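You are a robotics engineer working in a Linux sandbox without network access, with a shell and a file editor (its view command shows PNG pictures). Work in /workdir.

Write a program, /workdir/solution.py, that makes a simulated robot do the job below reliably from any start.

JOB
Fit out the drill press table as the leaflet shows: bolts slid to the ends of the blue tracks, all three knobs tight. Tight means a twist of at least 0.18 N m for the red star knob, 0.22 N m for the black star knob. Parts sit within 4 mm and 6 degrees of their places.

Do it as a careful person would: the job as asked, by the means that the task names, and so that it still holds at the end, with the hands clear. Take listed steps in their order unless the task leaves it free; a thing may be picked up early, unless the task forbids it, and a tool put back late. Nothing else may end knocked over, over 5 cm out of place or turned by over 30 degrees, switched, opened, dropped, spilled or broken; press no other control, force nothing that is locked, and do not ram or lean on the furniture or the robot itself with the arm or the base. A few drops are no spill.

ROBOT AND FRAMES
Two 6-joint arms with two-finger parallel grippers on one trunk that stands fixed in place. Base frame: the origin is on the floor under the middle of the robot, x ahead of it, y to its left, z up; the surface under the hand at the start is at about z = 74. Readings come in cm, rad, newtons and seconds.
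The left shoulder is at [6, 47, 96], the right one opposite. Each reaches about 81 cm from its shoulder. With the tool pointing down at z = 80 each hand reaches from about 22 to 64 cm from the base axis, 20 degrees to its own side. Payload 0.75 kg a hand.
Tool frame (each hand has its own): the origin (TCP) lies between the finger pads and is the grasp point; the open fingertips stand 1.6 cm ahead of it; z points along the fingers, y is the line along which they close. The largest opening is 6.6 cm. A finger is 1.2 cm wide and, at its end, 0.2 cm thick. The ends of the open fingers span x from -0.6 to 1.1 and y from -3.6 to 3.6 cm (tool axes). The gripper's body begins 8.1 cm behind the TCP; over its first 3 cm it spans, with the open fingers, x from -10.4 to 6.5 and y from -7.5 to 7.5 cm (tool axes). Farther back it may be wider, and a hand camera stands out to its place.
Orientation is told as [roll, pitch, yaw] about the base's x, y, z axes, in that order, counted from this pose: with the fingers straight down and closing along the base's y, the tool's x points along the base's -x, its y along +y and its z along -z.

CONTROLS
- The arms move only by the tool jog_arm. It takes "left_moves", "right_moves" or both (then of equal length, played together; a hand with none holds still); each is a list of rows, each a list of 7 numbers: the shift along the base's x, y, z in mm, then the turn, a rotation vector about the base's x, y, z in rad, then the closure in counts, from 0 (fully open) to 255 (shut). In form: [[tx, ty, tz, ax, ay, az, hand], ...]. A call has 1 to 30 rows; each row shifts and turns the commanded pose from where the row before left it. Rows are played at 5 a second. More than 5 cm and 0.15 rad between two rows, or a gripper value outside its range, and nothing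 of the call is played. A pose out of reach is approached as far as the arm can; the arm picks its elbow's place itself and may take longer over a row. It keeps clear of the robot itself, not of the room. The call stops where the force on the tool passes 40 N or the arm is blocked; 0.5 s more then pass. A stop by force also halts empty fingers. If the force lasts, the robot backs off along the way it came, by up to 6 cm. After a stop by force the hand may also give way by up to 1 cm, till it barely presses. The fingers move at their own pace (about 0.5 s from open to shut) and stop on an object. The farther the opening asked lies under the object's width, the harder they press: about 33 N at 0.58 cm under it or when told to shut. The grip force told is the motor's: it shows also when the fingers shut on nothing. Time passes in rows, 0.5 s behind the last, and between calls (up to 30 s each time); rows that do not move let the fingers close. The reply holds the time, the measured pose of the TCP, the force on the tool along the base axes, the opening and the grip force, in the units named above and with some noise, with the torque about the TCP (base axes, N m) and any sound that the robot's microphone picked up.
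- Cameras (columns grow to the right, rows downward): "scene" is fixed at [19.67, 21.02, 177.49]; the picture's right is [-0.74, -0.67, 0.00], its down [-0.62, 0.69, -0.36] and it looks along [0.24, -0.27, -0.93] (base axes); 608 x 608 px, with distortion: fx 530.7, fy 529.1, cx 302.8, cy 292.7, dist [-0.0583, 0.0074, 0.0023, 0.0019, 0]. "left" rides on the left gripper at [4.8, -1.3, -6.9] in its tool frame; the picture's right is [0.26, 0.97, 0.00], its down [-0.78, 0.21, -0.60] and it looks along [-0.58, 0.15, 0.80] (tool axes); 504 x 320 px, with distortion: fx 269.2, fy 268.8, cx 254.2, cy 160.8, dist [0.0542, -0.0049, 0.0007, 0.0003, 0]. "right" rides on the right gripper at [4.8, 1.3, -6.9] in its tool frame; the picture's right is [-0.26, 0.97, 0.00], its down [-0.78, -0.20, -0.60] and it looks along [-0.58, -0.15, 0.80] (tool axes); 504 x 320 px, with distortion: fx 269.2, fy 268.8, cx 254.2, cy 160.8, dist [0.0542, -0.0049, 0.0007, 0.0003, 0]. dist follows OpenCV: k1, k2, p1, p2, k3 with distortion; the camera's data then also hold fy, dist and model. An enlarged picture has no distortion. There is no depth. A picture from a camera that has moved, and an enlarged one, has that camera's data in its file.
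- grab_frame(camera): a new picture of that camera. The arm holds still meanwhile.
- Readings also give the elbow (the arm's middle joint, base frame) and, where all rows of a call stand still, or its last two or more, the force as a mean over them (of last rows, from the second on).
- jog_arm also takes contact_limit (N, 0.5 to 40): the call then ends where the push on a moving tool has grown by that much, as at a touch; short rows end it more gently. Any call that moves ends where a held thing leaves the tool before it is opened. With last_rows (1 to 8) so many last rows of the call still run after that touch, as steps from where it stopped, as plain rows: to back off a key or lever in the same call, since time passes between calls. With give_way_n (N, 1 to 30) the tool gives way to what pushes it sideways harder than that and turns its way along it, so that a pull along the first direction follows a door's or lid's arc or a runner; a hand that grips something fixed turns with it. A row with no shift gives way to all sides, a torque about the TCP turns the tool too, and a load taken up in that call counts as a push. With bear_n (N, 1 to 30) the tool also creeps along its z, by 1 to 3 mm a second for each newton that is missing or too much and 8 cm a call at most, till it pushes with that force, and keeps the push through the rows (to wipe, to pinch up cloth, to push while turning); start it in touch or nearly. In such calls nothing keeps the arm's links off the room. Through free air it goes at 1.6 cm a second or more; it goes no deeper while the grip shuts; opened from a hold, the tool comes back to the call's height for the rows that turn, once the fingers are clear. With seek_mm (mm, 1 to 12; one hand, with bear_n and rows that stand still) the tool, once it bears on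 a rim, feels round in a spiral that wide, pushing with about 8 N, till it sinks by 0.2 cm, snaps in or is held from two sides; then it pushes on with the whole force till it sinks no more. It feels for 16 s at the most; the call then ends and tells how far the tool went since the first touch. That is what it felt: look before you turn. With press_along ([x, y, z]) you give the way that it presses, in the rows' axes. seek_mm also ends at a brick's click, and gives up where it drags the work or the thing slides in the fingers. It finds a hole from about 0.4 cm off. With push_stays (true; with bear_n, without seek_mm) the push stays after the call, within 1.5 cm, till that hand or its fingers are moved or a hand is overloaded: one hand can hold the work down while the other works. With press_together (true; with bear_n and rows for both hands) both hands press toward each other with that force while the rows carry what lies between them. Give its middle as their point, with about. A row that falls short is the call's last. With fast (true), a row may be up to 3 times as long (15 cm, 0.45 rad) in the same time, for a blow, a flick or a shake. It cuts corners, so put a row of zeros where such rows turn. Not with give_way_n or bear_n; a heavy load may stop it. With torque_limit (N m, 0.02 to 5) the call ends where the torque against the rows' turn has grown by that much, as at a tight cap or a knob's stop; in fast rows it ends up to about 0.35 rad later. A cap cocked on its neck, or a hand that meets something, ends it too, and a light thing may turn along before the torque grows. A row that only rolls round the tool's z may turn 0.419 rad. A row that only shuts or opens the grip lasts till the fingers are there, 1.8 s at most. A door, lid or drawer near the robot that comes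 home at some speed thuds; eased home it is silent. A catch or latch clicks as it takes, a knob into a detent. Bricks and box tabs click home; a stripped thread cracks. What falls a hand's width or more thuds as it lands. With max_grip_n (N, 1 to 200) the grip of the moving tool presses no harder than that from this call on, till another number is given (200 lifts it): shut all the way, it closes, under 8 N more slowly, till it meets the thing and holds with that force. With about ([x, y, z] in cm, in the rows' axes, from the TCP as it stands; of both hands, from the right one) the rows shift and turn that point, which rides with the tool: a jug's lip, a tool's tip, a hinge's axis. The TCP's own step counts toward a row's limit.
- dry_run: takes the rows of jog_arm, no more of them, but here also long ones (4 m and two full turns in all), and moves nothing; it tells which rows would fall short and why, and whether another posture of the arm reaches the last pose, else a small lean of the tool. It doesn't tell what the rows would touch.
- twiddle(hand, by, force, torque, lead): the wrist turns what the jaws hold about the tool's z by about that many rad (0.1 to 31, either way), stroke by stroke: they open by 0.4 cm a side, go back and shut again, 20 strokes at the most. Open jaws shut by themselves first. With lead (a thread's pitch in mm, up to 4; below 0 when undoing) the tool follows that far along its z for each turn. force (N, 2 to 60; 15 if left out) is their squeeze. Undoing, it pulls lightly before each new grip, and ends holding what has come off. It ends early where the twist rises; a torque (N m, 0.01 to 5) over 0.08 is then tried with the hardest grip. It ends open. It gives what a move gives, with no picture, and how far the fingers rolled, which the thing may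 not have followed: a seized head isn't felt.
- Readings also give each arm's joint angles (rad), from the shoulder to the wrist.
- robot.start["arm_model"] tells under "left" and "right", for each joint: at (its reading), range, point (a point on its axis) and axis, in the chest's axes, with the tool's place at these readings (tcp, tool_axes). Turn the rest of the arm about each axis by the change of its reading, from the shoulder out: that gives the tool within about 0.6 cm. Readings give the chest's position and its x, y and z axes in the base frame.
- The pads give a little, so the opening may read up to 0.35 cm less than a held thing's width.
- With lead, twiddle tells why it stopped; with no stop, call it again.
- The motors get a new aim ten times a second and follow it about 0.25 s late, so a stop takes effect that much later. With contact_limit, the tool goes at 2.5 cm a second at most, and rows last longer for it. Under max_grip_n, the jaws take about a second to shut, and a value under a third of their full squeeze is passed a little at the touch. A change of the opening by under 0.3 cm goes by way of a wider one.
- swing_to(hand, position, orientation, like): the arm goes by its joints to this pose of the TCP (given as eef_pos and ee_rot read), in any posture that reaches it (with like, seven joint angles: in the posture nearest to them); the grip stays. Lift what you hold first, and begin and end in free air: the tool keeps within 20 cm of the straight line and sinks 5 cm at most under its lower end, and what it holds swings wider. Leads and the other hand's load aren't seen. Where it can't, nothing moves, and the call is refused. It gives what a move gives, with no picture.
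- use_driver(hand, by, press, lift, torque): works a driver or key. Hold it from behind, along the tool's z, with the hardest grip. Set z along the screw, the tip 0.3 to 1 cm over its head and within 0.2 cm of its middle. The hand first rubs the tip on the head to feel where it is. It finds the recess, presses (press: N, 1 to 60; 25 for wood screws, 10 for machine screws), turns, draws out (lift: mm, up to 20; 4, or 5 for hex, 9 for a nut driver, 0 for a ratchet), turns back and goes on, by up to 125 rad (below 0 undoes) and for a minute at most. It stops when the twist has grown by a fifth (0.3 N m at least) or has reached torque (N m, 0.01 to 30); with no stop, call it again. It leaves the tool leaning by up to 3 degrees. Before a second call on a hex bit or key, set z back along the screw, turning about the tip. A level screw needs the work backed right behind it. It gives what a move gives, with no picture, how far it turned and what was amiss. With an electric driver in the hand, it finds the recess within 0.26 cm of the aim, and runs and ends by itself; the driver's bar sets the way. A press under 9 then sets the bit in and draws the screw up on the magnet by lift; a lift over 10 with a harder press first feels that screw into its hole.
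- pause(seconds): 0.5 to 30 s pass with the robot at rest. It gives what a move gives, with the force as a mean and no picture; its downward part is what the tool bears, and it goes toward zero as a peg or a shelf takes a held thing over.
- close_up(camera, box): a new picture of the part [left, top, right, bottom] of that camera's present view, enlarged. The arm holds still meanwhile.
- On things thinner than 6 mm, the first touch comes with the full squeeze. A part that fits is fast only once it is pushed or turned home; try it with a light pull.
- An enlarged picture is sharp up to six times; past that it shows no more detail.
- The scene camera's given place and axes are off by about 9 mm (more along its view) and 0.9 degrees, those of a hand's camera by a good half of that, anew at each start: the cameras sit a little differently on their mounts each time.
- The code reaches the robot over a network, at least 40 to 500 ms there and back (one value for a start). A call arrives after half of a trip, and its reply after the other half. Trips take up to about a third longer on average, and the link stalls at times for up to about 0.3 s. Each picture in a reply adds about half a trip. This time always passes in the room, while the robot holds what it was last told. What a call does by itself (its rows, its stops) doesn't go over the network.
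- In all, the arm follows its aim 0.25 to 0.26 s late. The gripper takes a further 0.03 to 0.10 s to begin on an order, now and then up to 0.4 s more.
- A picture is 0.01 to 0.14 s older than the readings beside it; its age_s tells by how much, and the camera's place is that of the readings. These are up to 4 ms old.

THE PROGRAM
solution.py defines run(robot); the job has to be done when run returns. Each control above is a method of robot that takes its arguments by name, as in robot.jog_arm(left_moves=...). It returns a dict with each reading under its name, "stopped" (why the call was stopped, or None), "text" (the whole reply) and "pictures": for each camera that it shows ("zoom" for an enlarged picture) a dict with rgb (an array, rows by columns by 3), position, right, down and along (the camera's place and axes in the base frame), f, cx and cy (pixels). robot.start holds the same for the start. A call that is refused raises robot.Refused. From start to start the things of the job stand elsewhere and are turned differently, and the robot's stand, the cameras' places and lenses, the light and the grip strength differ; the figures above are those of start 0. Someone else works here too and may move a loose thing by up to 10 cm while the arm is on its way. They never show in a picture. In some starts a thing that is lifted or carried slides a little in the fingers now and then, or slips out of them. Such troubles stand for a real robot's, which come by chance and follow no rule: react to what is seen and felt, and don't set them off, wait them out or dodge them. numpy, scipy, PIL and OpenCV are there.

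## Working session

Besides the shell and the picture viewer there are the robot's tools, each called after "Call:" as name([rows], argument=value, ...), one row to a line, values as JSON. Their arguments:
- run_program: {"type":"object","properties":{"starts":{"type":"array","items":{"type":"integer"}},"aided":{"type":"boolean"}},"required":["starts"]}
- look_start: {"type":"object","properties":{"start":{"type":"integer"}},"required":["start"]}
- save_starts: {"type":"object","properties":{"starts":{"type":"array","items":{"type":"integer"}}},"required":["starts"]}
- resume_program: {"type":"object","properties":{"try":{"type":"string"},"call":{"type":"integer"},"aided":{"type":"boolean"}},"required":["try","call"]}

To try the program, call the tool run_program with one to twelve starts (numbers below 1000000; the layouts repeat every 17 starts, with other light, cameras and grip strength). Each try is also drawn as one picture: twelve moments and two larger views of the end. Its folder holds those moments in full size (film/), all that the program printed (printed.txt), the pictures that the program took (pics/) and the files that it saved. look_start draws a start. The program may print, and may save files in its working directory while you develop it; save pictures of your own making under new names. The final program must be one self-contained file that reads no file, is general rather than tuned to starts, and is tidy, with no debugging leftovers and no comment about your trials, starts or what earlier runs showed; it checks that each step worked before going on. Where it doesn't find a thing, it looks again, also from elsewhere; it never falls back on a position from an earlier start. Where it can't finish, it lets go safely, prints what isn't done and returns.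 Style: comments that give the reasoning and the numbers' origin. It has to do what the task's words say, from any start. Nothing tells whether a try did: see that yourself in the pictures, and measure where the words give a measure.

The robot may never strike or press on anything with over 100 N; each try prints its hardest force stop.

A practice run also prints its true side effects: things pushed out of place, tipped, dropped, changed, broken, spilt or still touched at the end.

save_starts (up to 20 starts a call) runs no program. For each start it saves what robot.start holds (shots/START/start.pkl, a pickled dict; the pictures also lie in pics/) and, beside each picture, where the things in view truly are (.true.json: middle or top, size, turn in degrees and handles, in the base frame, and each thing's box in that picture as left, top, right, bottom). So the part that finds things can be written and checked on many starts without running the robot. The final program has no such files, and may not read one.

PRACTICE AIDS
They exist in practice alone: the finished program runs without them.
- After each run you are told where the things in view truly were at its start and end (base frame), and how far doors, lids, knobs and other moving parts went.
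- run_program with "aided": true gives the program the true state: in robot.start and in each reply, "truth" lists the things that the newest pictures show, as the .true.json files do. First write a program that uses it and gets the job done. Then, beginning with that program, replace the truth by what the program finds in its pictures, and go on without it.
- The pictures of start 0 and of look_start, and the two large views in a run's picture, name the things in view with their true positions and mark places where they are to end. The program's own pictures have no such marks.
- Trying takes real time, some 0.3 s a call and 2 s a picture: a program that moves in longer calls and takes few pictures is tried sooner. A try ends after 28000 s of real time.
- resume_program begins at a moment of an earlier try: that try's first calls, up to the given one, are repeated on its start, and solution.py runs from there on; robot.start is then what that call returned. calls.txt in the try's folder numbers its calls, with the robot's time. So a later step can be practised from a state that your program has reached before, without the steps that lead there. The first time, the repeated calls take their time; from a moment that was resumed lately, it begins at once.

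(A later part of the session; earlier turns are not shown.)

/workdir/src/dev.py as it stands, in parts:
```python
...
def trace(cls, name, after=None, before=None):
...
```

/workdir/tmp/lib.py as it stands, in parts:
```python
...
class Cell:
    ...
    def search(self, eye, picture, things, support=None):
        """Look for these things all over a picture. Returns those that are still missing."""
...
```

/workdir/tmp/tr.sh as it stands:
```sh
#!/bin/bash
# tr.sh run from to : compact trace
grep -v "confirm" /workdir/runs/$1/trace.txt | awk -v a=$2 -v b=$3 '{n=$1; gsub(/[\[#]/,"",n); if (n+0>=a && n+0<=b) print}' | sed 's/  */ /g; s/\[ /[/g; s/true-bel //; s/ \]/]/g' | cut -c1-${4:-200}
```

View /workdir/tmp/m.png

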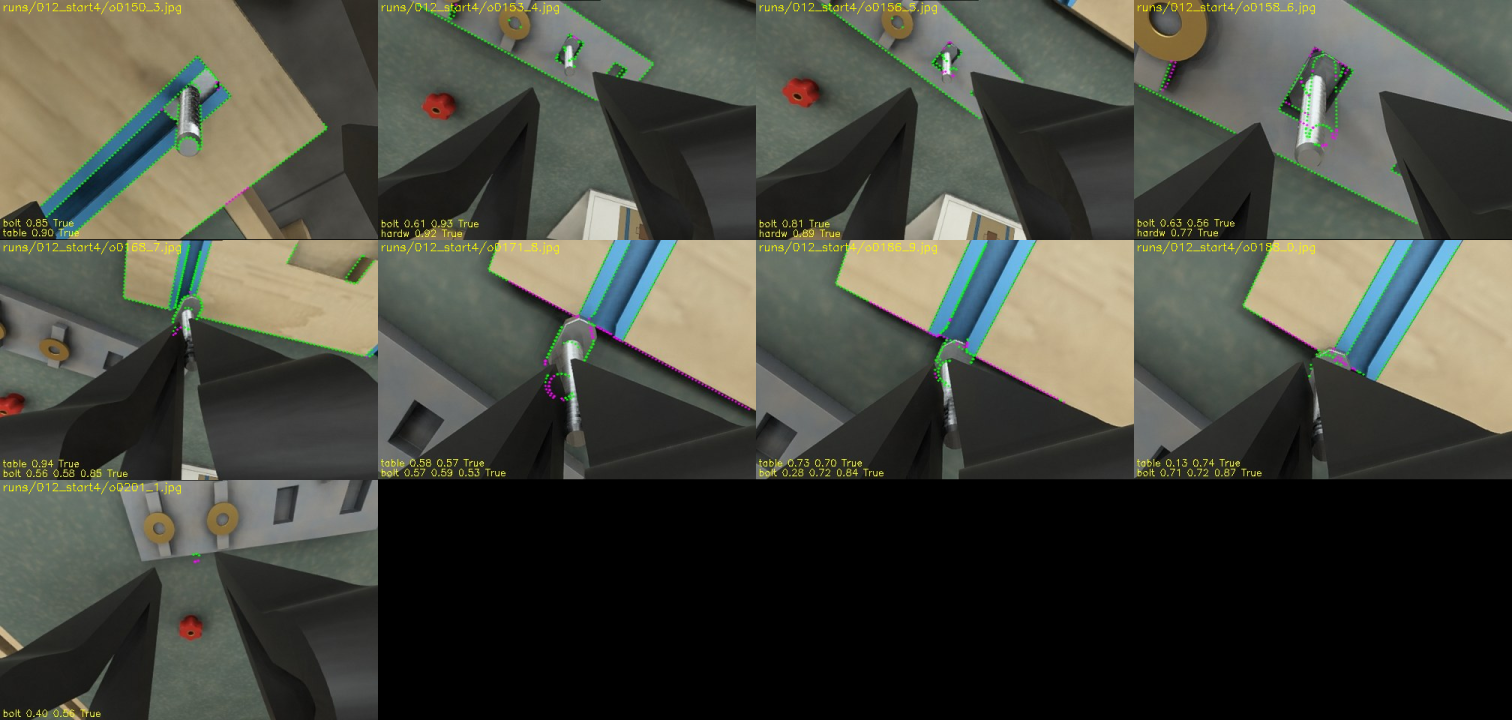

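```bash
cd /workdir; cat src/d_edges.py src/e_belief.py
```

```text
# ---------------------------------------------------------------- pictures

def colour_of(rgb):
    logs = np.log(np.maximum(rgb, 0) + 6)  # the 6 tames the grain in the blacks
    return np.stack([logs.mean(-1), logs[..., 0] - logs[..., 1],
                     logs[..., 2] - logs[..., 1]], -1)


class Picture:
    """A picture with its lens. The camera's axes are right, down and along."""

    def __init__(self, data, camera):
        self.camera, self.rgb = camera, np.asarray(data["rgb"], np.float32)
        self.size = np.array(self.rgb.shape[1::-1])
        self.f = np.array([data["f"], data.get("fy", data["f"])])
        self.centre = np.array([data["cx"], data["cy"]])
        self.dist = data.get("dist", [0] * 5)
        self.read = pose(squared([data[k] for k in ("right", "down", "along")]),
                         data["position"])
        self.covered = np.zeros((1, 1), bool)  # a coarse mask of what stands before the lens

    def project(self, points):
        """Pixels of points in the camera's axes; far outside where not in view."""
        z = np.maximum(points[..., 2], 0.5)
        x, y = (np.clip(points[..., i] / z, -1.6, 1.6) for i in (0, 1))
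        k1, k2, p1, p2 = self.dist[:4]
        r = x * x + y * y
        gain = 1 + k1 * r + k2 * r * r
        pixels = self.centre + self.f * np.stack(
            [x * gain + 2 * p1 * x * y + p2 * (r + 2 * x * x),
             y * gain + 2 * p2 * x * y + p1 * (r + 2 * y * y)], -1)
        return np.where(points[..., 2:] > 0.5, pixels, -1e4)

    def shows(self, pixels, border=0):
        return ((pixels >= border) & (pixels <= self.size - 1 - border)).all(-1)

    def cover(self, things):
        """Mark the pixels that these things hide, and a margin for their models' errors."""
        pixels = (np.indices((63, 40)).T.reshape(-1, 2) + 0.5) * self.size / (63, 40)
        rays = np.c_[(pixels - self.centre) / self.f, np.ones(len(pixels))]
        rays[:, :2] -= (self.project(rays) - pixels) / self.f  # undoes the distortion
        depth = render(staged(things, self.camera), rays)[0].reshape(40, 63)
        self.covered = ndimage.binary_dilation(depth < FAR, iterations=2)

    def clear(self, pixels):
        cells = np.clip(pixels / self.size, 0, 0.999)[..., ::-1] * self.covered.shape
        return self.shows(pixels) & ~self.covered[tuple(np.moveaxis(cells.astype(int), -1, 0))]

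    def sample(self, pixels):
        pixels = pixels.astype(np.float32)
        return cv2.remap(self.rgb, pixels[..., 0], pixels[..., 1], cv2.INTER_CUBIC,
                         borderMode=cv2.BORDER_REPLICATE)


def staged(things, camera, x=None):
    """A scene for a camera: each known thing's shape, its pose in the camera and its up."""
    back = inv(camera.pose(x))
    return [(t.shape, back @ t.pose(x), t.pose(x)[2, :3]) for t in things if t.known]


def render(scene, rays):
    """Depth and expected colour along rays."""
    depth, colour = np.full(len(rays), FAR), np.tile(PALETTE[0], (len(rays), 1))
    for shape, T, up in scene:
        d, paint, normal = shape.cast(inv(T)[:3, 3], rays @ T[:3, :3])
        hit = d < depth
        depth[hit], colour[hit] = d[hit], PALETTE[paint[hit]]
        colour[hit, 0] += SHADE[paint[hit]] * (np.maximum(normal[hit] @ up, 0) - 1)
    return depth, colour


def likeliest(score, covariance, count):
    """The step that scores best for its likelihood, by draws that close in on it."""
    draws, best = np.random.default_rng(0), np.zeros(6)
    root = np.linalg.cholesky(covariance + 1e-12 * np.eye(6))
    for size in (1.0, 0.5, 0.25, 0.12):
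        tried = np.r_[[best], best + size * draws.normal(size=(count, 6))]
        best = tried[(score(tried @ root.T, size) - 0.003 * (tried ** 2).sum(1)).argmax()]
    return root @ best


class Patch:
    """The colours that a shape and its surroundings should show, at points strewn over it."""

    WEIGHT = np.array([1, 2.5, 2.5])  # hue counts for more: shadows leave it alone

    def __init__(self, picture, shape, T, scene):
        self.picture, self.T = picture, T
        border = np.array([1, 1, 0]) * (0.5 + 0.1 * shape.radius)
        seen = apply(T, np.random.default_rng(0).uniform(
            shape.low - border, shape.high + border, (500, 3)))
        rays = seen / np.maximum(seen[:, 2:], 0.5)
        depth = shape.cast(inv(T)[:3, 3], rays @ T[:3, :3])[0][:, None]
        self.points = apply(inv(T), np.where(depth < FAR, rays * depth, seen))
        self.colours = render(scene, rays)[1][:, :3] * self.WEIGHT

    def likeness(self, steps, size=None):
        """How the picture correlates with them after each step; less if little is in view."""
        moved = self.points @ Rotation.from_rotvec(steps[:, 3:]).as_matrix().transpose(0, 2, 1)
        pixels = self.picture.project(apply(self.T, moved + steps[:, None, :3]))
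        clear = self.picture.clear(pixels)[..., None]
        a, b = ((c - (c * clear).sum(1, keepdims=True) / (clear.sum(1, keepdims=True) + 1e-6))
                * clear for c in (colour_of(self.picture.sample(pixels)) * self.WEIGHT,
                                  self.colours))
        return ((a * b).sum((1, 2)) / np.sqrt((a * a).sum((1, 2)) * (b * b).sum((1, 2)) + 1e-6)
                * np.minimum(1, clear.mean((1, 2)) / 0.4))


class Edges:
    """Points on those edges of a shape that should show, and where they do show."""

    SPACING = 5  # pixels between points; each is averaged over as many
    FLANK = 2.5  # pixels from an edge at which its two colours are read

    def __init__(self, picture, shape, T, scene):
        self.picture = picture
        outlines = [(s, line) for s in shape.solids if s.sharp for line in s.edges(inv(T)[:3, 3])]
        points, along, lines = self.strew(outlines, T)
        seen = apply(T, points)
        pixels = picture.project(seen)
        along = unit(picture.project(apply(T, points + 0.01 * along)) - pixels)
        across = np.c_[-along[:, 1], along[:, 0]]
        rays = np.concatenate([seen / seen[:, 2:] + np.c_[across * s / picture.f, 0 * lines]
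                               for s in (-self.FLANK, -0.5, 0.5, self.FLANK)])
        depth, colour = render(scene, rays)
        gap = depth.reshape(4, -1)[1:3] - seen[:, 2]
        far_a, a, b, far_b = colour.reshape(4, -1, 4)
        # Kept: not hidden, with a contrast, and with no other edge close beside it.
        keep = ((gap.min(0) > -0.3) & (gap.min(0) < 0.3) & (abs(b - a).max(1) > 0.17)
                & (abs(far_a - a).max(1) < 0.2) & (abs(far_b - b).max(1) < 0.2))
        self.points, self.lines, self.pixels = points[keep], lines[keep], pixels[keep]
        self.across, self.depth = across[keep], seen[keep, 2]
        self.contrast = (b - a)[keep, :3]
        self.stray = np.hypot(a[keep, 3], b[keep, 3])
        self.telling = np.array([s.telling for s, _ in outlines])[self.lines]

    def strew(self, outlines, T):
        picture, found = self.picture, [np.zeros((0, 7))]
        for number, (_, line) in enumerate(outlines):
            if len(line) == 2:  # in pieces, since one end may lie far out of view
                line = np.linspace(*line, 25)
            pixels = picture.project(apply(T, line))
            inside = picture.shows(pixels, -150)
            run = np.r_[0, np.cumsum(norm(np.diff(pixels, axis=0)) * inside[1:] * inside[:-1])]
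            count = int(run[-1] / self.SPACING + 0.5)
            if count:
                at = (np.arange(count) + 0.5) * run[-1] / count
                i = np.searchsorted(run, at) - 1
                piece = line[i + 1] - line[i]
                found.append(np.c_[line[i] + piece * ((at - run[i]) / np.diff(run)[i])[:, None],
                                   unit(piece), np.full(count, number)])
        found = np.concatenate(found)
        found = found[picture.shows(picture.project(apply(T, found[:, :3])), 5)]
        return found[:, :3], found[:, 3:6], found[:, 6].astype(int)

    def slopes(self, T):
        """Pixels across each edge for a small step of the shape, in its own axes."""
        seen = apply(T, self.points)
        g = self.across * self.picture.f / seen[:, 2:]
        g = np.c_[g, -(g * seen[:, :2]).sum(1) / seen[:, 2]] @ T[:3, :3]
        return np.c_[g, np.cross(self.points, g)]

    def moved(self, T):
        """Pixels by which each point has moved across its edge with the shape at T."""
        return ((self.picture.project(apply(T, self.points)) - self.pixels) * self.across).sum(1)

    def scan(self, reach):
        """Score the steps in colour within reach pixels of each point, by half pixels."""
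        flank = int(2 * self.FLANK)
        s = np.arange(-2 * reach - flank, 2 * reach + flank + 1) / 2
        line = self.pixels[:, None] + self.across[:, None] * s[:, None]
        along = self.across[:, None, ::-1] * (1, -1)
        rgb = sum(self.picture.sample(line + k * along) for k in range(-2, 3)) / 5
        steep = ndimage.convolve1d(norm(np.gradient(rgb, axis=1)), [0.25, 0.5, 0.25], axis=1)
        before, here, after = (steep[:, flank + k:len(s) - flank + k] for k in (-1, 0, 1))
        a, b = rgb[:, :-2 * flank], rgb[:, 2 * flank:]
        found, wanted = colour_of(b) - colour_of(a), self.contrast[:, None]
        # Shade gathers in slots and at a thing's foot. It deepens a step and washes out its hue.
        deeper = np.maximum(0, (found[..., 0] - wanted[..., 0]) * np.sign(wanted[..., 0]))
        hue = (0.05 + 0.25 * abs(wanted[..., 1:]).max(-1) + self.stray[:, None] ** 3 / 2
               + 0.1 * deeper)
        spread = np.stack([self.stray[:, None] + 0.25 * abs(wanted[..., 0]) + 0.6 * deeper,
                           hue, hue], -1)
        agrees = np.where(self.stray[:, None] < 1,  # at a mirror, any step will do
                          (found * Patch.WEIGHT * unit(wanted * Patch.WEIGHT)).sum(-1),
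                          norm(found * Patch.WEIGHT))
        crisp = here / (norm(b - a) + 10)  # a shadow's border is soft, an edge is not
        self.score = (np.exp(-0.5 * (((found - wanted) / spread) ** 2).sum(-1))
                      * np.clip(agrees / 0.3, 0, 1) * np.clip(crisp / 0.1, 0, 1) ** 2
                      * (here >= before) * (here > after) * (here > 1.5))
        self.offsets = s[flank:-flank] + 0.25 * (before - after) / np.minimum(
            before - 2 * here + after, -1e-6)
        self.reach = reach

    def vote(self, slopes, covariance):
        """The offsets of the likely pose that most points agree on."""
        def votes(steps, size):
            slack = max(3.0, 0.6 * size * self.reach)
            score = ndimage.gaussian_filter1d(ndimage.maximum_filter1d(
                self.score ** 0.5, int(slack), axis=1), slack / 3, axis=1)
            at = np.rint(2 * (steps @ slopes.T + self.reach)).astype(int)
            return (score[np.arange(len(slopes)), np.clip(at, 0, 4 * self.reach)]
                    * (abs(at - 2 * self.reach) <= 2 * self.reach)).mean(1)
        return slopes @ likeliest(votes, covariance, 600)

    def pick(self, expected, width):
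        """The best step near the expected offsets, and whether there is one."""
        grid = np.arange(-2 * self.reach, 2 * self.reach + 1) / 2
        score = self.score * np.exp(-0.5 * ((grid - expected[:, None]) / width) ** 2)
        return self.offsets[np.arange(len(score)), score.argmax(1)], score.max(1) > 0.08


# ---------------------------------------------------------------- belief

class Belief:
    """A Kalman filter over the corrections to all poses and calibrations."""

    def __init__(self):
        self.x, self.P = np.zeros(0), np.zeros((0, 0))

    def add(self, spread):
        slots = len(self.x) + np.arange(len(spread))
        self.x, self.P = np.pad(self.x, (0, len(slots))), np.pad(self.P, (0, len(slots)))
        self.reset(slots, spread)
        return slots

    def reset(self, slots, spread):
        self.x[slots] = self.P[slots] = self.P[:, slots] = 0
        self.P[slots, slots] = np.square(spread)

    def fade(self, slots, kept, noise):
        self.x[slots] *= kept
        self.P[slots] *= kept
        self.P[:, slots] *= kept
        self.P[np.ix_(slots, slots)] += noise

    def derivative(self, function, x, slots):
        """How a pose steps, in its own axes, with each correction."""
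        back, result = inv(function(x)), np.zeros((6, len(x)))
        for i in set(slots):
            T = back @ function(x + 1e-4 * (np.arange(len(x)) == i))
            result[:, i] = np.r_[T[:3, 3], T[2, 1], T[0, 2], T[1, 0]] / 1e-4
        return result

    def updated(self, x, H, misses, weights):
        """The belief after measurements that were linearised at x."""
        A = H.T @ (H * weights[:, None])
        P = np.linalg.solve(np.eye(len(x)) + self.P @ A, self.P)
        return self.x + P @ (H.T @ (weights * misses) + A @ (x - self.x)), (P + P.T) / 2


class Frame:
    """Something with an uncertain pose, in the room or riding on a parent."""

    def __init__(self, belief, base=np.eye(4), spread=np.zeros(6), parent=None):
        self.belief, self.own = belief, belief.add(np.zeros(6))
        self.put(base, spread, parent)

    def put(self, base, spread, parent=None):
        self.base, self.parent = base, parent
        self.belief.reset(self.own, spread)

    def loosen(self, spread, frame=None):
        """Allow for a slip, given along and about its own axes or those of a pose."""
        T = np.eye(4) if frame is None else inv(self.pose()) @ frame
        R = T[:3, :3]
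        root = np.block([[R, np.cross(T[:3, 3], R.T).T], [0 * R, R]]) * spread
        self.belief.fade(self.own, 1.0, root @ root.T)

    def slots(self):
        return np.r_[self.own, self.parent.slots()] if self.parent else self.own

    def local(self, x=None):
        return self.base @ step((self.belief.x if x is None else x)[self.own])

    def pose(self, x=None):
        return self.parent.pose(x) @ self.local(x) if self.parent else self.local(x)


class Thing(Frame):
    """A part of the job. Until it has been found, its place is not known."""

    def __init__(self, belief, name, shape):
        super().__init__(belief)
        self.name, self.shape, self.known = name, shape, False

    def put(self, base, spread, parent=None):
        super().put(base, spread, parent)
        self.known = True

    def resting(self, slack):
        """The spread of a pose that may be off by slack cm, but lies flat on its support."""
        return slack * np.array([1, 1, 0.005, 0.0005, 0.0005, min(0.2, 1 / self.shape.radius)])

    def supports(self):
        """What it rides on, down to the thing on the bench or the arm."""
        below = self.parent.supports() if isinstance(self.parent, Thing) else []
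        return [self.parent, *below] if self.parent else []


def sight(picture, thing, T):
    """Take in that a search found the thing at T, to about 6 mm across the line of sight."""
    belief, camera = thing.belief, picture.camera
    D = belief.derivative(lambda x: inv(camera.pose(x)) @ thing.pose(x), belief.x,
                          np.r_[thing.slots(), camera.slots()])
    miss = step_of(inv(thing.pose()) @ T)
    ray = unit(apply(inv(thing.pose()), camera.pose()[:3, 3]))
    across = np.eye(3) - np.outer(ray, ray)
    belief.x, belief.P = belief.updated(
        belief.x, np.r_[across @ D[:3], D[5:]],
        np.r_[across @ miss[:3], wrap(miss[5], thing.shape.period)],
        1 / np.array([0.6, 0.6, 0.6, 0.8 / thing.shape.radius]) ** 2)


def align(picture, thing, others):
    """Fit a thing to a picture; the belief is left as it is.

    Returns the share of the expected edge points that were found, or None if
    too little of the thing is in view to tell, and the belief after the fit.
    """
    belief, camera = thing.belief, picture.camera
    slots = np.r_[thing.slots(), camera.slots()]
    things = [thing] + [t for t in others if t is not thing]

    def in_camera(x):
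        return inv(camera.pose(x)) @ thing.pose(x)

    def by_edges(x, P):
        for attempt in range(4):
            T = in_camera(x)
            edges = Edges(picture, thing.shape, T, staged(things, camera, x))
            if len(edges.points) < 10:
                return None, x, P
            D, slopes = belief.derivative(in_camera, x, slots), edges.slopes(T)
            covariance = D @ P @ D.T
            doubt = np.sqrt(((slopes @ covariance) * slopes).sum(1).max())
            edges.scan(int(np.clip(3 * doubt, 6 if attempt == 1 else 3, 60)))
            expected = edges.vote(slopes, covariance) if doubt > 1.5 else np.zeros(len(slopes))
            width = (2.0 + 0.05 * edges.reach, 3.0, 1.5, 1.5)[attempt]
            offsets, found = edges.pick(expected, width)
            # An edge is located to 0.25 px and modelled to 0.12 mm. Its points share
            # these errors, so a whole edge counts as no more than four points.
            sigma = np.hypot(0.25, 0.012 * picture.f[0] / edges.depth)
            count = np.bincount(edges.lines, found)[edges.lines]
            weights = found * np.minimum(1, 4 / (count + 1e-6)) / sigma ** 2
            misses, off = offsets, offsets - expected
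            for scale in (width, width / 2, 0, 0):
                robust = 1 / (1 + (off / np.maximum(scale, 2 * sigma)) ** 2)
                x, P = belief.updated(x, slopes @ D, misses, weights * robust)
                misses = off = offsets - edges.moved(in_camera(x))
            if attempt and abs(offsets - misses).max() < 1:
                break
        # Long edges count less in the share, so that a part slid along them is noticed.
        found &= abs(misses) < 0.5 + 2.5 * sigma
        share = np.average(found, weights=np.bincount(edges.lines)[edges.lines] ** -0.5)
        if edges.telling.sum() > 7:
            # Where there is only wood, its grain passes for a third of these points.
            share = min(share, max(0.01, 1.5 * found[edges.telling].mean() - 0.5))
        return share, x, P

    x, P = belief.x, belief.P
    D = belief.derivative(in_camera, x, slots)
    covariance = D @ P @ D.T + 1e-12 * np.eye(6)
    doubt = np.sqrt(np.diag(covariance) @ np.repeat([0.5, 0.5 * thing.shape.radius ** 2], 3))
    near = 0.05 + 0.025 * thing.shape.radius
    if doubt < 2 * near:
        return by_edges(x, P)
    # Edges are easily mistaken for each other from far off. So the colours lead the way too.
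    patch = Patch(picture, thing.shape, in_camera(x),
                  staged([t for t in things if t is thing or t.name != "fingers"], camera))
    jump = P @ D.T @ np.linalg.solve(covariance, likeliest(patch.likeness, covariance, 400))
    led = by_edges(x + jump, P * (near / doubt) ** 2)
    return led if (led[0] or 0) > 0.8 else max(led, by_edges(x, P), key=lambda fit: fit[0] or 0)
```

```bash
cd /workdir; cat src/c_parts.py src/g_search.py; cat tmp/case.py | head -40
```

```text
# ---------------------------------------------------------------- parts
# Sizes are measured in enlarged pictures and in the leaflet's view from above.
# Each part's origin is the middle of its foot. The table's x runs along the
# fence, and its y along the tracks, from their mouths to their ends.

SKIN = 0.002  # lets a cut or an inlay break the surface that it lies in
TABLE_TOP = 2.4
TRACK_X, TRACK_MOUTH, TRACK_END = 9.5, -9.5, 7.44
CHANNEL_FLOOR, CHANNEL_ROOF = TABLE_TOP - 0.82, TABLE_TOP - 0.28
POCKET_Y, POCKET_WIDTH, POCKET_FLOOR = -1.2, 5.74, 1.0
BOLT_LENGTH, HEAD_LENGTH, HEAD_HEIGHT = 5.4, 2.4, 0.35
FENCE_Y = TRACK_END - HEAD_LENGTH / 2  # where the bolts stand when they are home
FENCE_TOP, STUD_X, STUD_TOP = 3.6, 2.5, 5.6
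BLOCK_ROOF, BLOCK_TOP = 2.62, 3.8
WASHER_TOP, KNOB_TOP = 0.25, 2.2
BOARD_TOP, BOLT_SEAT, RIB_TOP = 1.4, 0.5, 2.2


def table_shape():
    top, at = TABLE_TOP, (0, POCKET_Y)
    solids = [block(28, 19, 0, top, "birch")]
    for length, width in ((POCKET_WIDTH, POCKET_WIDTH), (9.36, 2.36)):
        # The rim's 1 mm chamfer is as bright as the top; the edge shows below it.
        solids += [block(length, width, POCKET_FLOOR, top - 0.1, "pocket", at, cut=True),
                   block(length, width, top - 0.1 - SKIN, top + SKIN, "birch", at, cut=True,
                         sharp=False, top=at + rectangle(-0.5, 0.5, -0.5, 0.5)
                         * (length + 0.2, width + 0.2))]
    for x in (-TRACK_X, TRACK_X):
        def strip(half, out, end=TRACK_END):
            return rectangle(x - half, x + half, TRACK_MOUTH - out, end)
        flare = strip(0.6, 2 * SKIN, TRACK_MOUTH + 0.45)
        flare[2:, 0] = x + 0.43, x - 0.43
        solids += [Prism(strip(0.955, SKIN), top - 0.95, top + SKIN, "blue"),
                   Prism(strip(0.87, 2 * SKIN), CHANNEL_FLOOR, CHANNEL_ROOF, "slot", cut=True),
                   Prism(strip(0.435, 2 * SKIN), CHANNEL_ROOF - SKIN, top + 2 * SKIN, "slot",
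                         cut=True),
                   Prism(flare, CHANNEL_ROOF - SKIN, top + 2 * SKIN, "slot", cut=True)]
    return Shape(solids)


def octagon(radius):
    angles = np.arange(8) * np.pi / 4
    return radius * np.c_[np.cos(angles), np.sin(angles)]


def rod(radius, z0, z1, at=(0, 0), **kind):
    """A threaded rod with a chamfered, flat end."""
    return [Round(radius, z0, z1 - 0.18, "mirror", at, **kind),
            Prism(at + octagon(radius), z1 - 0.18, z1 - SKIN, "mirror",
                  top=at + octagon(radius - 0.1), sharp=False),
            Round(radius - 0.1, z1 - SKIN, z1, "steel", at, **kind)]


def bolt_shape():
    nose = [(0.65, 0.75), (0.25, HEAD_LENGTH / 2), (-0.25, HEAD_LENGTH / 2), (-0.65, 0.75)]
    head = np.r_[nose, -np.array(nose)]
    return Shape([Prism(head, 0, HEAD_HEIGHT - SKIN, "mirror"),
                  Prism(head, HEAD_HEIGHT - SKIN, HEAD_HEIGHT, "steel"),
                  *rod(0.395, HEAD_HEIGHT, BOLT_LENGTH)], np.pi)


def fence_shape():
    solids = [block(28, 4, 0, FENCE_TOP, "cherry"),
              block(27.2, 2 * SKIN, 2.04, 3.26, "scale", (0, -2)),
              *rod(0.29, FENCE_TOP, STUD_TOP, (STUD_X, 0), telling=True)]
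    sunk = FENCE_TOP - 0.18
    for at in ((-TRACK_X, 0), (TRACK_X, 0)):  # the holes are countersunk
        solids += [Prism(at + octagon(0.5), sunk - SKIN, FENCE_TOP + SKIN, "cherry",
                         top=at + octagon(0.75), cut=True, sharp=False),
                   Round(0.455, -SKIN, sunk, "bore", at, cut=True)]
    return Shape(solids)


def knob_shape(radius, hub, ring, colour):
    """A star of six barrel-shaped lobes on a hub, with a brass thread that shows on top."""
    solids = [Round(0.76 * radius, 1.0, KNOB_TOP, colour, sharp=False),
              Round(hub, 0, 1.0, colour),
              Round(ring, 0, KNOB_TOP + SKIN, "gold"),
              Round(0.81 * ring, -SKIN, KNOB_TOP + 2 * SKIN, "thread", cut=True)]
    for a in np.arange(6) * np.pi / 3:
        solids.append(Round(radius / 4, 1.15, 1.87, colour,
                            0.75 * radius * np.array([np.cos(a), np.sin(a)])))
    return Shape(solids, np.pi / 3)


TABLE, BOLT, FENCE = table_shape(), bolt_shape(), fence_shape()
BLACK_KNOB, RED_KNOB = knob_shape(2.0, 0.92, 0.543, "black"), knob_shape(1.5, 0.8, 0.44, "red")
INSERT = Shape([block(5.6, 5.6, 0, TABLE_TOP - POCKET_FLOOR, "fibre")], np.pi / 2)
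WASHER = Shape([Round(1.2, 0, WASHER_TOP, "brass"),
                Round(0.47, -SKIN, WASHER_TOP + SKIN, "brass", cut=True)], np.pi / 12)
STOP_BLOCK = Shape([block(3.6, 6.4, 0, BLOCK_TOP, "walnut"),
                    block(3.6 + SKIN, 4.2, -SKIN, BLOCK_ROOF, "walnut", cut=True),
                    Round(0.365, BLOCK_ROOF - SKIN, BLOCK_TOP + SKIN, "bore", cut=True)], np.pi)
BOLT_PLACES, WASHER_PLACES = (-7.5, -2.5), (2.5, 7.5)  # along the hardware board
BOARD = Shape([block(20, 6, 0, BOARD_TOP, "grey")]
              + [block(1.52, 2.62, BOLT_SEAT, BOARD_TOP + SKIN, "recess", (x, 0), cut=True)
                 for x in BOLT_PLACES]
              + [block(0.96, 5.0, BOARD_TOP, RIB_TOP, "grey", (x, 0)) for x in WASHER_PLACES])
LEAFLET = Shape([Prism(rectangle(-21, 21, -0.1, 0.1), 0, 26.5, "paper",  # A3, leaning back
                       top=rectangle(-21, 21, 13.3, 13.5))])

TIP = 1.6  # the fingertips' lead on the TCP, from the task


@functools.lru_cache(64)
def jaws_shape(gap):
    """Both fingers in the tool's axes: wedges, as fitted to their outline at three openings."""
    def section(z, side):
        back = TIP - z
        return rectangle(-0.05 - 0.348 * back, 0.94 + 0.203 * back,
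                         side * (gap / 2 + 0.094 * back), side * (gap / 2 + 0.145 + 0.426 * back))
    return Shape([Prism(section(z0, side), z0, z1, "finger", top=section(z1, side), sharp=z1 > 0)
                  for z0, z1 in ((-1.5, TIP), (-6, -1.5)) for side in (-1, 1)])


# The gripper's body, as the task gives it, and the camera on its side.
HAND = [Prism(rectangle(-10.4, 6.5, -7.5, 7.5), -22, -8.1, "finger"),
        Prism(rectangle(2.8, 7.0, -3.5, 3.5), -8.1, -6.0, "finger")]


# ---------------------------------------------------------------- search

class Survey:
    """One picture, laid flat on a grid over the bench, to find things anywhere in it."""

    PITCH = 0.5
    GRID = grid(np.arange(12, 92, PITCH), np.arange(-75, 80, PITCH))

    def __init__(self, picture):
        self.picture, self.layers = picture, {}
        self.back = inv(picture.camera.pose())
        # The mat is the commonest colour in the middle of the bench. Its brightness
        # is followed from place to place, as the light falls off.
        colour, seen = self.layer(0)
        middle = seen & (abs(self.GRID[..., 0] - 45) < 20) & (abs(self.GRID[..., 1]) < 55)
        sample = colour[middle & (colour[..., 1] < 0.1)][::7]
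        if len(sample) < 50:
            raise Failed("the picture does not show the bench")
        guesses = sample[::len(sample) // 50]
        near = (abs(sample - guesses[:, None]) < (0.2, 0.04, 0.04)).all(-1)
        self.mat = sample[near[near.sum(1).argmax()]].mean(0)
        self.bare = seen & (abs(colour - self.mat) < (0.6, 0.08, 0.08)).all(-1)
        self.light = (ndimage.gaussian_filter((colour[..., 0] - self.mat[0]) * self.bare, 12)
                      / (ndimage.gaussian_filter(self.bare * 1.0, 12) + 0.02))

    def layer(self, height):
        """The colours over the grid at this height, and where the picture shows them."""
        if height not in self.layers:
            pixels = self.picture.project(apply(self.back, self.GRID + (BENCH + height) * UP))
            self.layers[height] = colour_of(self.picture.sample(pixels)), self.picture.clear(pixels)
        return self.layers[height]

    def likeness(self, paint, height):
        colour, seen = self.layer(height)
        off = colour - self.mat - PALETTE[paint, :3]
        off[..., 0] -= self.light
        hue = 0.06 + 0.25 * abs(PALETTE[paint, 1:3]).max()
        return np.where(seen, 1 / (1 + ((off / (1.3 * PALETTE[paint, 3], hue, hue)) ** 2).sum(-1)
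                                   ** 2 / 4), 0.2).astype(np.float32)

    def candidates(self, shape, floor=0.0, count=4):
        """Likely poses of a shape: its colours from above, with other colours around."""
        points, paints, border = shape.from_above(min(0.5, shape.radius / 8), 1.2)
        away, nearest = cKDTree(points[:, :2]).query(border[:, :2])
        border[:, 2] = points[nearest, 2]
        # Only the foot of a tall thing counts, as the rest may reach out of the picture.
        low = points[:, 2] < 4
        points, paints, border = points[low], paints[low], border[low[nearest] & (away > 0.6)]
        groups = [(p, points[paints == p], min(1, 8 * (paints == p).mean())) for p in set(paints)]
        groups += [(np.bincount(paints).argmax(), border, -1), (PAINT["bench"], border, 0.6)]
        draws, probes, maps = np.random.default_rng(0), [], {}
        pad = int((shape.radius + 3) / self.PITCH)
        for paint, places, weight in groups:
            places = draws.permutation(places)[:int(60 * abs(weight)) + 1]
            for place in places:
                key = paint, round(floor + place[2])
                if key not in maps:
                    maps[key] = np.pad(self.likeness(*key), pad)
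                probes.append((maps[key], place, np.float32(weight / len(places))))
        rows, columns = self.GRID.shape[:2]
        best, yaws = np.full((rows, columns), -FAR), np.zeros((rows, columns))
        for yaw in np.arange(0, shape.period, 0.7 / shape.radius / (1 + (shape.radius < 3))):
            score, R = np.zeros((rows, columns), np.float32), turn(UP * yaw)
            for likeness, place, weight in probes:
                i, j = pad + np.rint((R @ place)[:2] / self.PITCH).astype(int)
                score += weight * likeness[i:i + rows, j:j + columns]
            yaws[score > best], best = yaw, np.maximum(best, score)
        peaks = np.argwhere((best == ndimage.maximum_filter(best, 9)) & (best > 0.45))
        return [level(*self.GRID[i, j, :2], BENCH + floor, yaws[i, j])
                for i, j in sorted(peaks, key=lambda peak: -best[tuple(peak)])[:count]]

    def bench(self):
        """The outline of the bench: the hull of the largest stretch of bare mat."""
        labels = ndimage.label(ndimage.binary_opening(self.bare, iterations=2))[0]
        largest = labels == np.bincount(labels.ravel())[1:].argmax() + 1
        places = self.GRID[largest]
        return places[ConvexHull(places[:, :2]).vertices] + BENCH * UP

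import sys,os,glob,pickle,gzip; os.environ['NOSNAP']='1'; sys.path[:0]=['/workdir','/workdir/tmp']
import solution as S, numpy as np
os.chdir('/workdir/tmp/w')
def case(f):
    class U(pickle.Unpickler):
        def persistent_load(s,p):
            return S.named_shapes().get(p[1]) if p[0]=='shape' else pickle.loads(p[1]) if p[0]=='reply' else np.frombuffer(p[1],np.uint8).reshape(p[2]).astype(np.float32) if p[0]=='rgb' and p[1] else None
        def find_class(s,m,n): return getattr(S,n) if m=='solution' else super().find_class(m,n)
    job,picture,thing,a,k,S.Dev.truth=U(gzip.open(f)).load()
    for arm in job.arms: S.refresh(arm)
    if hasattr(picture,'vis'): del picture.vis
    return job,picture,thing,a,k
def files(*pats): return sorted(f for p in pats for f in glob.glob('/workdir/tmp/cases/'+p+'*'))
```

```bash
cd /workdir; cat runs/012_start3/printed.txt; tmp/tr.sh 012_start3 0 2000 150 | grep -v confirm | tail -60
```

```text
Trying again: the bolt does not slide to the end of its track.
Trying again: the insert is not to be made out in the hand.
Lost('the insert is not where it was') at run:2159 run:2019 do:2013 attempt:2007 recover:1995 park:1324 travel:1358 follow:976 play:944
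end; pictures 73 cpu 167 real 888
[7 t13] calibrate True [-0.2 0.01 0.81] <finge 1.00, finge 1.00>
[12 t20] calibrate True [-0.25 0.28 -0.19] <finge 1.00, finge 1.00>
[33 t88] survey tab 0.9/-0 har 0.8/-0 fen 0.9/-0 ins 0.9/0 sto 0.9/-0 bla 0.7/-1 red 0.6/0 leaf True off [-9 0 -9 32 -39 75] [-12 0 -2 32 -38 45] <fen
[33 t88] route [-12. -22.5 0.] ['fence', 'red knob'] cost 12.7 <>
[45 t125] grasp left fence True gap 3.96 lean 0 miss [0.01 0. -0.03] <fence 0.65 0.65, fence 0.80>
[47 t128] watch miss [0.08 0.04 3.68] [0. -0. 0.] hand [0.03 -0. -0.03] F [3. -2. 3.] [0.14 -0. 0.02] y1 tilt 0 <fence 0.88>
[49 t131] watch miss [0.16 -0.09 0.44] [-0. -0. -0.] hand [0.03 -0. -0.03] F [-3. 1. 3.] [0.18 -0.05 0.06] y0 tilt 0 <fence 1.00>
[57 t140] watch miss [-0.02 -0.08 -0.01] [-0. -0. 0.] hand [0.03 -0. -0.02] F [5. -0. 3.] [0.19 0. 0.01] y-0 tilt 0 <fence 0.93>
[62 t149] set_aside fence bel [-25.99 -3.02 2.8] y-90 t0.0 | [0. 0.14 -0.] y-0 tilt 0 <fence 0.86>
[72 t173] grasp right red knob True gap 2.67 lean 0 miss [-0.05 -0.04 -0.07] <red k 1.00, red k 0.84>
[74 t177] watch miss [-0.01 0.08 4.22] [1. 3. -0.] hand [0.08 -0.01 -0.03] F [2. 1. 6.] [-0.18 0.23 -0.12] y-0 tilt 0 <red k 0.79>
[76 t180] watch miss [0.03 0.03 0.66] [0. -1. 0.] hand [0.08 -0. -0.03] F [2. 1. 5.] [-0.14 0.27 -0.16] y0 tilt 2 <red k 0.74 0.73 0.74>
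[82 t189] watch miss [0.27 0. 0.17] [0. -1. 0.] hand [0.08 -0. -0.03] F [6. 1. 11.] [-0.19 0.2 -0.17] y-1 tilt 2 <red k 0.68 0.75 0.75>
[84 t194] watch miss [-0.02 0.04 0.61] [-0. -0. -0.] hand [0.08 -0. -0.03] F [0. 0. -11.] [-0.1 0.21 -0.12] y0 tilt 1 <red k 0.71 0.74 0.75>
[90 t204] watch miss [0.07 0.01 0.17] [0. -0. 0.] hand [0.08 -0. -0.05] F [-0. -1. 16.] [-0.12 0.21 -0.17] y0 tilt 0 <red k 0.74 0.74 0.74>
[92 t209] watch miss [-0.19 0.1 0.51] [-0. 0. 0.] hand [0.08 -0. -0.07] F [13. 5. -10.] [-0.2 0.26 -0.11] y0 tilt 0 <red k 0.72 0.73 0.73>
[100 t222] watch miss [0.22 0.06 0.15] [0. 0. -0.] hand [0.09 -0. -0.07] F [-12. -5. 17.] [-0.16 0.26 -0.15] y-0 tilt 0 <red k 0.72 0.74 0.75>
[105 t232] set_aside red knob bel [39.82 11.27 1.11] y120 t0.0 | [-0.11 0.26 -0.01] y0 tilt 0 <red k 0.92>
[105 t232] route [-12. -22.5 0.] [] cost 9.6 <>
[118 t269] grasp left table True gap 5.43 lean 10 miss [-0.03 -0.08 0.05] <table 0.78, table 0.69 0.65>
[127 t289] pull tab 0.7/0 har 0.9/-0 fen 0.7/0 ins 0.9/0 sto 1.0/-0 bla 0.8/-1 red 0.7/-0 leaf True off [-6 0 -11 31 -39 78] [-17 3 4 34 -45 40] <tabl
[127 t289] route [-1.5 -3. 0.] [] cost 10.7 <>
[141 t326] grasp right table True gap 5.43 lean 0 miss [0.02 0.06 -0.07] <table 0.77, table 0.82>
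[147 t336] pull tab 0.8/0 har 0.9/-0 fen 0.7/0 ins 0.9/0 sto 1.0/-0 bla 0.9/-1 red 0.8/-0 leaf True off [-7 0 -10 31 -40 78] [-18 5 2 36 -45 38] <tabl
[147 t336] route [0. 0. 0.] [] cost 10.1 <>
[162 t364] grasp right bolt True gap 0.64 lean 10 miss [-0.06 -0.11 -0.11] <hardw 0.86, bolt 0.80, hardw 0.85, bolt 0.91>
[164 t368] watch miss [-0.1 -0.77 3.94] [-0. 0. -0.] hand [0.15 -0.02 0.02] F [1. 0. 5.] [0.09 -0. 0.09] y-1 tilt 0 <bolt 0.82, table 0.91>
[167 t372] watch miss [-0.12 -0.74 0.67] [0. 0. -2.] hand [0.13 -0.01 0.05] F [0. 2. 6.] [0.12 -0.02 0.06] y-7 tilt 0 <bolt 0.85, table 0.78>
[179 t387] watch miss [-0.15 1.49 -0.16] [-0. 0. -1.] hand [0.12 -0.01 0.06] F [-7. -14. 4.] [0.11 -0.08 0.09] y-6 tilt 0 <bolt 0.85, table 0.78>
[196 t414] inspect False [-0.04 -0.05 -0.01] bolt bel [-9.52 6.16 4.27] y-7 t0.7 | [0.02 -0.07 0.03] y3 tilt 0 <table 0.61 0.78, bolt 0.85>
[208 t437] grasp right bolt True gap 0.65 lean 1 miss [-0.01 -0.01 -0.12] <table 0.93, bolt 0.57 0.50, table 0.75, bolt 0.81>
[216 t447] inspect False [-0. -0. -0.01] bolt bel [-9.42 6.17 4.27] y-6 t2.3 | [-0.09 -0.08 0.03] y2 tilt 0 <table 0.80, bolt 0.81>
[224 t465] grasp right bolt True gap 0.66 lean 2 miss [-0.05 -0.06 0.02] <table 0.93, bolt 0.60 0.73, table 0.77, bolt 0.65 0.73>
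[230 t472] inspect False [-0.01 0.01 0.01] bolt bel [-9.51 6.23 4.29] y-5 t0.5 | [-0.03 -0.05 0.01] y1 tilt 0 <table 0.80, bolt 0.80>
[242 t494] grasp right bolt True gap 0.62 lean 1 miss [0.01 0.01 0.05] <table 0.94, bolt 0.58 0.72, table 0.77, bolt 0.85>
[248 t502] inspect False [-0. 0.02 0.] bolt bel [-9.42 6.19 4.28] y-6 t2.2 | [-0.12 -0. 0.02] y2 tilt 0 <table 0.78, bolt 0.78>
[257 t520] grasp right bolt True gap 0.62 lean 2 miss [0.07 0.12 0.1] <table 0.94, bolt 0.53 0.53, table 0.77, bolt 0.66 0.98>
[264 t529] inspect False [0. 0.02 -0.01] bolt bel [-9.49 6.23 4.27] y-5 t0.5 | [-0.04 -0.04 0.03] y2 tilt 0 <table 0.77, bolt 0.78>
[264 t529] recover Failed('the bolt does not slide to the end of its track')
[281 t567] grasp right bolt True gap 0.67 lean 1 miss [-0.04 -0.06 -0.27] <table 0.94, bolt 0.55 0.83, table 0.78, bolt 0.79>
[287 t576] inspect True [0.01 -0.02 -0.01] bolt bel [-9.48 6.19 4.27] y-3 t0.5 | [-0.02 -0.1 0.03] y1 tilt 0 <table 0.75, bolt 0.82>
[297 t595] grasp right bolt True gap 0.63 lean 0 miss [-0.01 -0.02 0.01] <hardw 0.84, bolt 0.57 0.63, hardw 0.84, bolt 0.78>
[299 t600] watch miss [-0.25 -0.68 4.27] [0. 0. -0.] hand [0.1 -0. -0.05] F [1. 0. 6.] [0.07 -0.02 -0.05] y0 tilt 0 <bolt 0.75, table 0.88>
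[302 t604] watch miss [-0.17 -0.63 0.65] [-0. 0. -1.] hand [0.07 -0.01 -0.02] F [1. 1. 6.] [0.06 0.04 -0.03] y1 tilt 0 <bolt 0.95, table 0.75 0.75>
[312 t617] watch miss [-0.01 1.65 -0.08] [-1. -1. -0.] hand [0.04 -0.01 0.01] F [-6. -9. 3.] [0.05 -0.01 0.] y-2 tilt 1 <bolt 0.87, table 0.76>
[325 t638] inspect True [0.01 -0.01 -0.] bolt bel [9.52 6.23 4.28] y-2 t0.2 | [0.02 0.07 0.02] y-1 tilt 0 <table 0.77, bolt 0.78>
[336 t663] grasp left insert True gap 5.51 lean 0 miss [-0.05 -0.06 -0.05] <inser 1.00, inser 0.95>
[338 t670] watch miss [-0.05 -0.34 3.24] [-0. 1. -1.] hand [0.05 -0. 0.74] F [2. -1. 6.] [-0.03 -0.07 0.06] y-0 tilt 2 <inser 0.54 0.97>
[340 t672] watch miss [0.09 -0.05 0.67] [-0. -0. -1.] hand [0.05 -0. 0.74] F [2. -3. 5.] [0. -0.06 0.03] y-0 tilt 0 <inser 0.99>
[352 t688] recover Failed('the insert is not to be made out in the hand')
 #353 jog_arm stopped in row 1 (left hand): the held thing left the tool; the commanded pose is now the measured one
[353 t692] Lost('the insert is not where it was') at run:2159 run:2019 do:2013 attempt:2007 recover:1995 park:1324 travel:1358 follow:976 play:944
```

```bash
cd /workdir; cat src/b_solid.py; grep -h "watch" runs/01[012]_*/trace.txt | awk '{for(i=1;i<=NF;i++) if($i=="hand"){s=$(i+1)$(i+2)" "$(i+3)" "$(i+4); print s}}' | wc -l; for r in runs/01[012]_*; do python3 - $r <<'EOF'
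import re,sys
o=[]
for l in open(sys.argv[1]+'/trace.txt'):
    m=re.search(r'hand \[(.*?)\].*<(\w+)',l)
    if m:
        v=[float(x) for x in m.group(1).split()]
        if max(map(abs,v))>0.3 and (not o or o[-1][0]!=m.group(2)): o.append((m.group(2),l.split()[0],v))
print(sys.argv[1],o)
EOF
done
```

```text
# ---------------------------------------------------------------- solids

# A colour is (mean log brightness, log red/green, log blue/green), measured in
# pictures against the bench mat beside it, so light and colour cast drop out.
# The last number is how far the brightness strays. Steel is grey on top, but
# its sides mirror the room, and may be brighter or darker than anything.
COLOURS = {
    "bench": (0.0, 0.0, 0.0, 0.2), "birch": (0.45, 0.2, -0.15, 0.2),
    "pocket": (0.1, 0.2, -0.17, 0.3), "blue": (-0.03, -0.5, 0.39, 0.2),
    "slot": (-0.35, -0.5, 0.4, 0.3), "cherry": (0.17, 0.5, -0.24, 0.2),
    "scale": (0.25, 0.26, -1.2, 0.25), "fibre": (0.09, 0.37, -0.22, 0.2),
    "walnut": (-0.14, 0.34, -0.06, 0.2), "bore": (-0.8, 0.45, -0.3, 0.5),
    "grey": (0.35, 0.08, 0.08, 0.2), "recess": (-0.4, 0.07, 0.1, 0.4),
    "steel": (0.4, 0.08, 0.09, 0.45), "mirror": (0.4, 0.08, 0.09, 1.0),
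    "brass": (-0.1, 0.32, -0.54, 0.3),
    "black": (-0.8, 0.1, 0.07, 0.3), "red": (-0.35, 1.25, 0.0, 0.25),
    "gold": (0.3, 0.3, -0.5, 0.35), "thread": (-0.8, 0.55, -0.65, 0.5),
    "finger": (-0.6, 0.14, 0.03, 0.7), "paper": (0.75, 0.08, 0.05, 0.2),
}
PAINT = {name: i for i, name in enumerate(COLOURS)}
PALETTE = np.array(list(COLOURS.values()))
# Side faces are darker than tops by this much; the rounded knobs show no such edge.
SHADE = np.array([0 if name in ("black", "red", "mirror") else 0.5 for name in COLOURS])
FAR = 1e6  # the depth of a ray that hits nothing


class Prism:
    """A convex solid between two level polygons, corners counterclockwise.

    A cut is taken away from the shape's other solids and paints what it bares.
    A solid that is not sharp hides things, but its edges are not looked for.
    A telling one must be found, as it alone shows which way round its shape is.
    """

    def __init__(self, outline, z0, z1, colour, top=None, cut=False, sharp=True, telling=False):
        self.paint, self.cut, self.sharp, self.telling = PAINT[colour], cut, sharp, telling
        low = np.c_[outline, np.full(len(outline), z0)]
        high = np.c_[outline if top is None else top, np.full(len(outline), z1)]
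        sides = unit(np.cross(np.roll(low, -1, 0) - low, high - low))
        self.normals = np.r_[sides, [UP, -UP]]
        self.offsets = np.r_[(sides * low).sum(1), z1, -z0]
        self.corners = np.r_[low, high]
        self.lines = [np.array(line) for a, b in
                      ((low, np.roll(low, -1, 0)), (high, np.roll(high, -1, 0)), (low, high))
                      for line in zip(a, b)]

    def edges(self, eye):
        return self.lines

    def distance(self, points):
        """A lower bound on the nearest point's distance; below zero if one is inside."""
        return (points @ self.normals.T - self.offsets).max(1).min(initial=FAR)

    def span(self, eye, rays):
        """Where each ray enters and leaves, and the normals that face it there."""
        rate = rays @ self.normals.T
        depth = (self.offsets - self.normals @ eye) / np.where(abs(rate) < 1e-9, 1e-9, rate)
        enter, leave = np.where(rate < 0, depth, -FAR), np.where(rate >= 0, depth, FAR)
        return (enter.max(1), leave.min(1),
                self.normals[enter.argmax(1)], -self.normals[leave.argmin(1)])


class Round(Prism):
    """An upright cylinder."""

    def __init__(self, radius, z0, z1, colour, at=(0, 0), **kind):
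        self.radius, self.at, self.heights = radius, np.array(at, float), (z0, z1)
        x, y = at
        super().__init__(rectangle(x - radius, x + radius, y - radius, y + radius),
                         z0, z1, colour, **kind)

    def rim(self, angles, z):
        return np.c_[self.at + self.radius * np.c_[np.cos(angles), np.sin(angles)],
                     np.broadcast_to(z, len(angles))]

    def edges(self, eye):
        rims = [self.rim(np.linspace(k, k + 1, 13) * np.pi / 2, z)
                for z in self.heights for k in range(4)]
        away = eye[:2] - self.at
        if norm(away) <= self.radius:
            return rims
        towards, half = np.arctan2(away[1], away[0]), np.arccos(self.radius / norm(away))
        return rims + [self.rim(np.full(2, towards + s * half), self.heights) for s in (-1, 1)]

    def span(self, eye, rays):
        enter, leave, front, back = super().span(eye, rays)
        away, flat = eye[:2] - self.at, rays[:, :2]
        a, b = (flat * flat).sum(1) + 1e-12, flat @ away
        root = b * b - a * (away @ away - self.radius ** 2)
        near, far = ((-b + s * np.sqrt(abs(root))) / a for s in (-1, 1))
        out = [np.c_[(away + flat * t[:, None]) / self.radius, 0 * t] for t in (near, far)]
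        return (np.where(root > 0, np.maximum(enter, near), FAR), np.minimum(leave, far),
                np.where((near > enter)[:, None], out[0], front),
                np.where((far < leave)[:, None], -out[1], back))


def rectangle(x0, x1, y0, y1):
    x0, x1, y0, y1 = *sorted((x0, x1)), *sorted((y0, y1))
    return np.array([(x0, y0), (x1, y0), (x1, y1), (x0, y1)], float)


def block(length, width, z0, z1, colour, at=(0, 0), **kind):
    return Prism(rectangle(-length / 2, length / 2, -width / 2, width / 2) + at,
                 z0, z1, colour, **kind)


class Shape:
    """Solids less cuts. It looks the same after a turn by its period."""

    def __init__(self, solids, period=2 * np.pi):
        self.solids, self.period = solids, period
        corners = np.concatenate([s.corners for s in solids if not s.cut])
        self.low, self.high = corners.min(0), corners.max(0)
        self.hull = Prism(rectangle(self.low[0], self.high[0], self.low[1], self.high[1]),
                          self.low[2], self.high[2], "bench")
        self.radius = norm(corners[:, :2]).max()
        self.top = self.from_above(min(0.8, self.radius / 5), 0)[0]

    def from_above(self, pitch, border):
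        """Points on the top surface, their paints, and the points of the border around."""
        axes = [np.linspace(a - border + 0.01, b + border - 0.01,
                            int((b - a + 2 * border) / pitch) + 2)
                for a, b in zip(self.low[:2], self.high[:2])]
        points = grid(*axes).reshape(-1, 3)
        depth, paint, _ = self.cast(1e4 * UP, points / 1e4 - UP)
        hit = depth < FAR
        points[hit, 2] = 1e4 - depth[hit]
        return points[hit], paint[hit], points[~hit]

    def cast(self, eye, rays):
        """The depth, paint and normal that each ray meets first."""
        depth, paint = np.full(len(rays), FAR), np.zeros(len(rays), int)
        normal = np.tile(UP, (len(rays), 1))
        enter, leave = self.hull.span(eye, rays)[:2]
        near = np.flatnonzero((enter <= leave) & (leave > 0))
        if not len(near):
            return depth, paint, normal
        spans = [(s, s.span(eye, rays[near])) for s in self.solids]
        cuts = [(s.paint, span) for s, span in spans if s.cut]
        for solid, (enter, leave, facing, _) in spans:
            if solid.cut:
                continue
            colour = np.full(len(near), solid.paint)
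            for cut_paint, (begin, end, _, wall) in cuts * 2:  # twice: cuts overlap
                inside = (begin <= enter) & (enter < end)
                if inside.any():
                    enter = np.where(inside, end, enter)
                    facing = np.where(inside[:, None], wall, facing)
                    colour[inside] = cut_paint
            hit = (0 < enter) & (enter < leave) & (enter < depth[near])
            depth[near[hit]], paint[near[hit]] = enter[hit], colour[hit]
            normal[near[hit]] = facing[hit]
        return depth, paint, normal


204
runs/011_start1 []
runs/012_start17 [('inser', '[440', [-0.04, 0.01, -0.31])]
runs/012_start18 [('inser', '[179', [-0.03, 0.0, 0.34])]
runs/012_start19 []
runs/012_start22 []
runs/012_start26 []
runs/012_start3 [('inser', '[338', [0.05, -0.0, 0.74])]
runs/012_start4 [('bolt', '[168', [0.65, 0.04, -0.17])]
runs/012_start41 [('bolt', '[386', [-0.34, -0.03, 0.08]), ('washe', '[516', [-0.16, -0.02, 0.41])]Traceback (most recent call last):
  File "<stdin>", line 3, in <module>
FileNotFoundError: [Errno 2] No such file or directory: 'runs/010_start1/trace.txt'
Traceback (most recent call last):
  File "<stdin>", line 3, in <module>
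FileNotFoundError: [Errno 2] No such file or directory: 'runs/010_start2/trace.txt'
Traceback (most recent call last):
  File "<stdin>", line 3, in <module>
FileNotFoundError: [Errno 2] No such file or directory: 'runs/010_start5/trace.txt'
Traceback (most recent call last):
  File "<stdin>", line 3, in <module>
FileNotFoundError: [Errno 2] No such file or directory: 'runs/010_start7/trace.txt'
Traceback (most recent call last):
  File "<stdin>", line 3, in <module>
FileNotFoundError: [Errno 2] No such file or directory: 'runs/010_start9/trace.txt'
```

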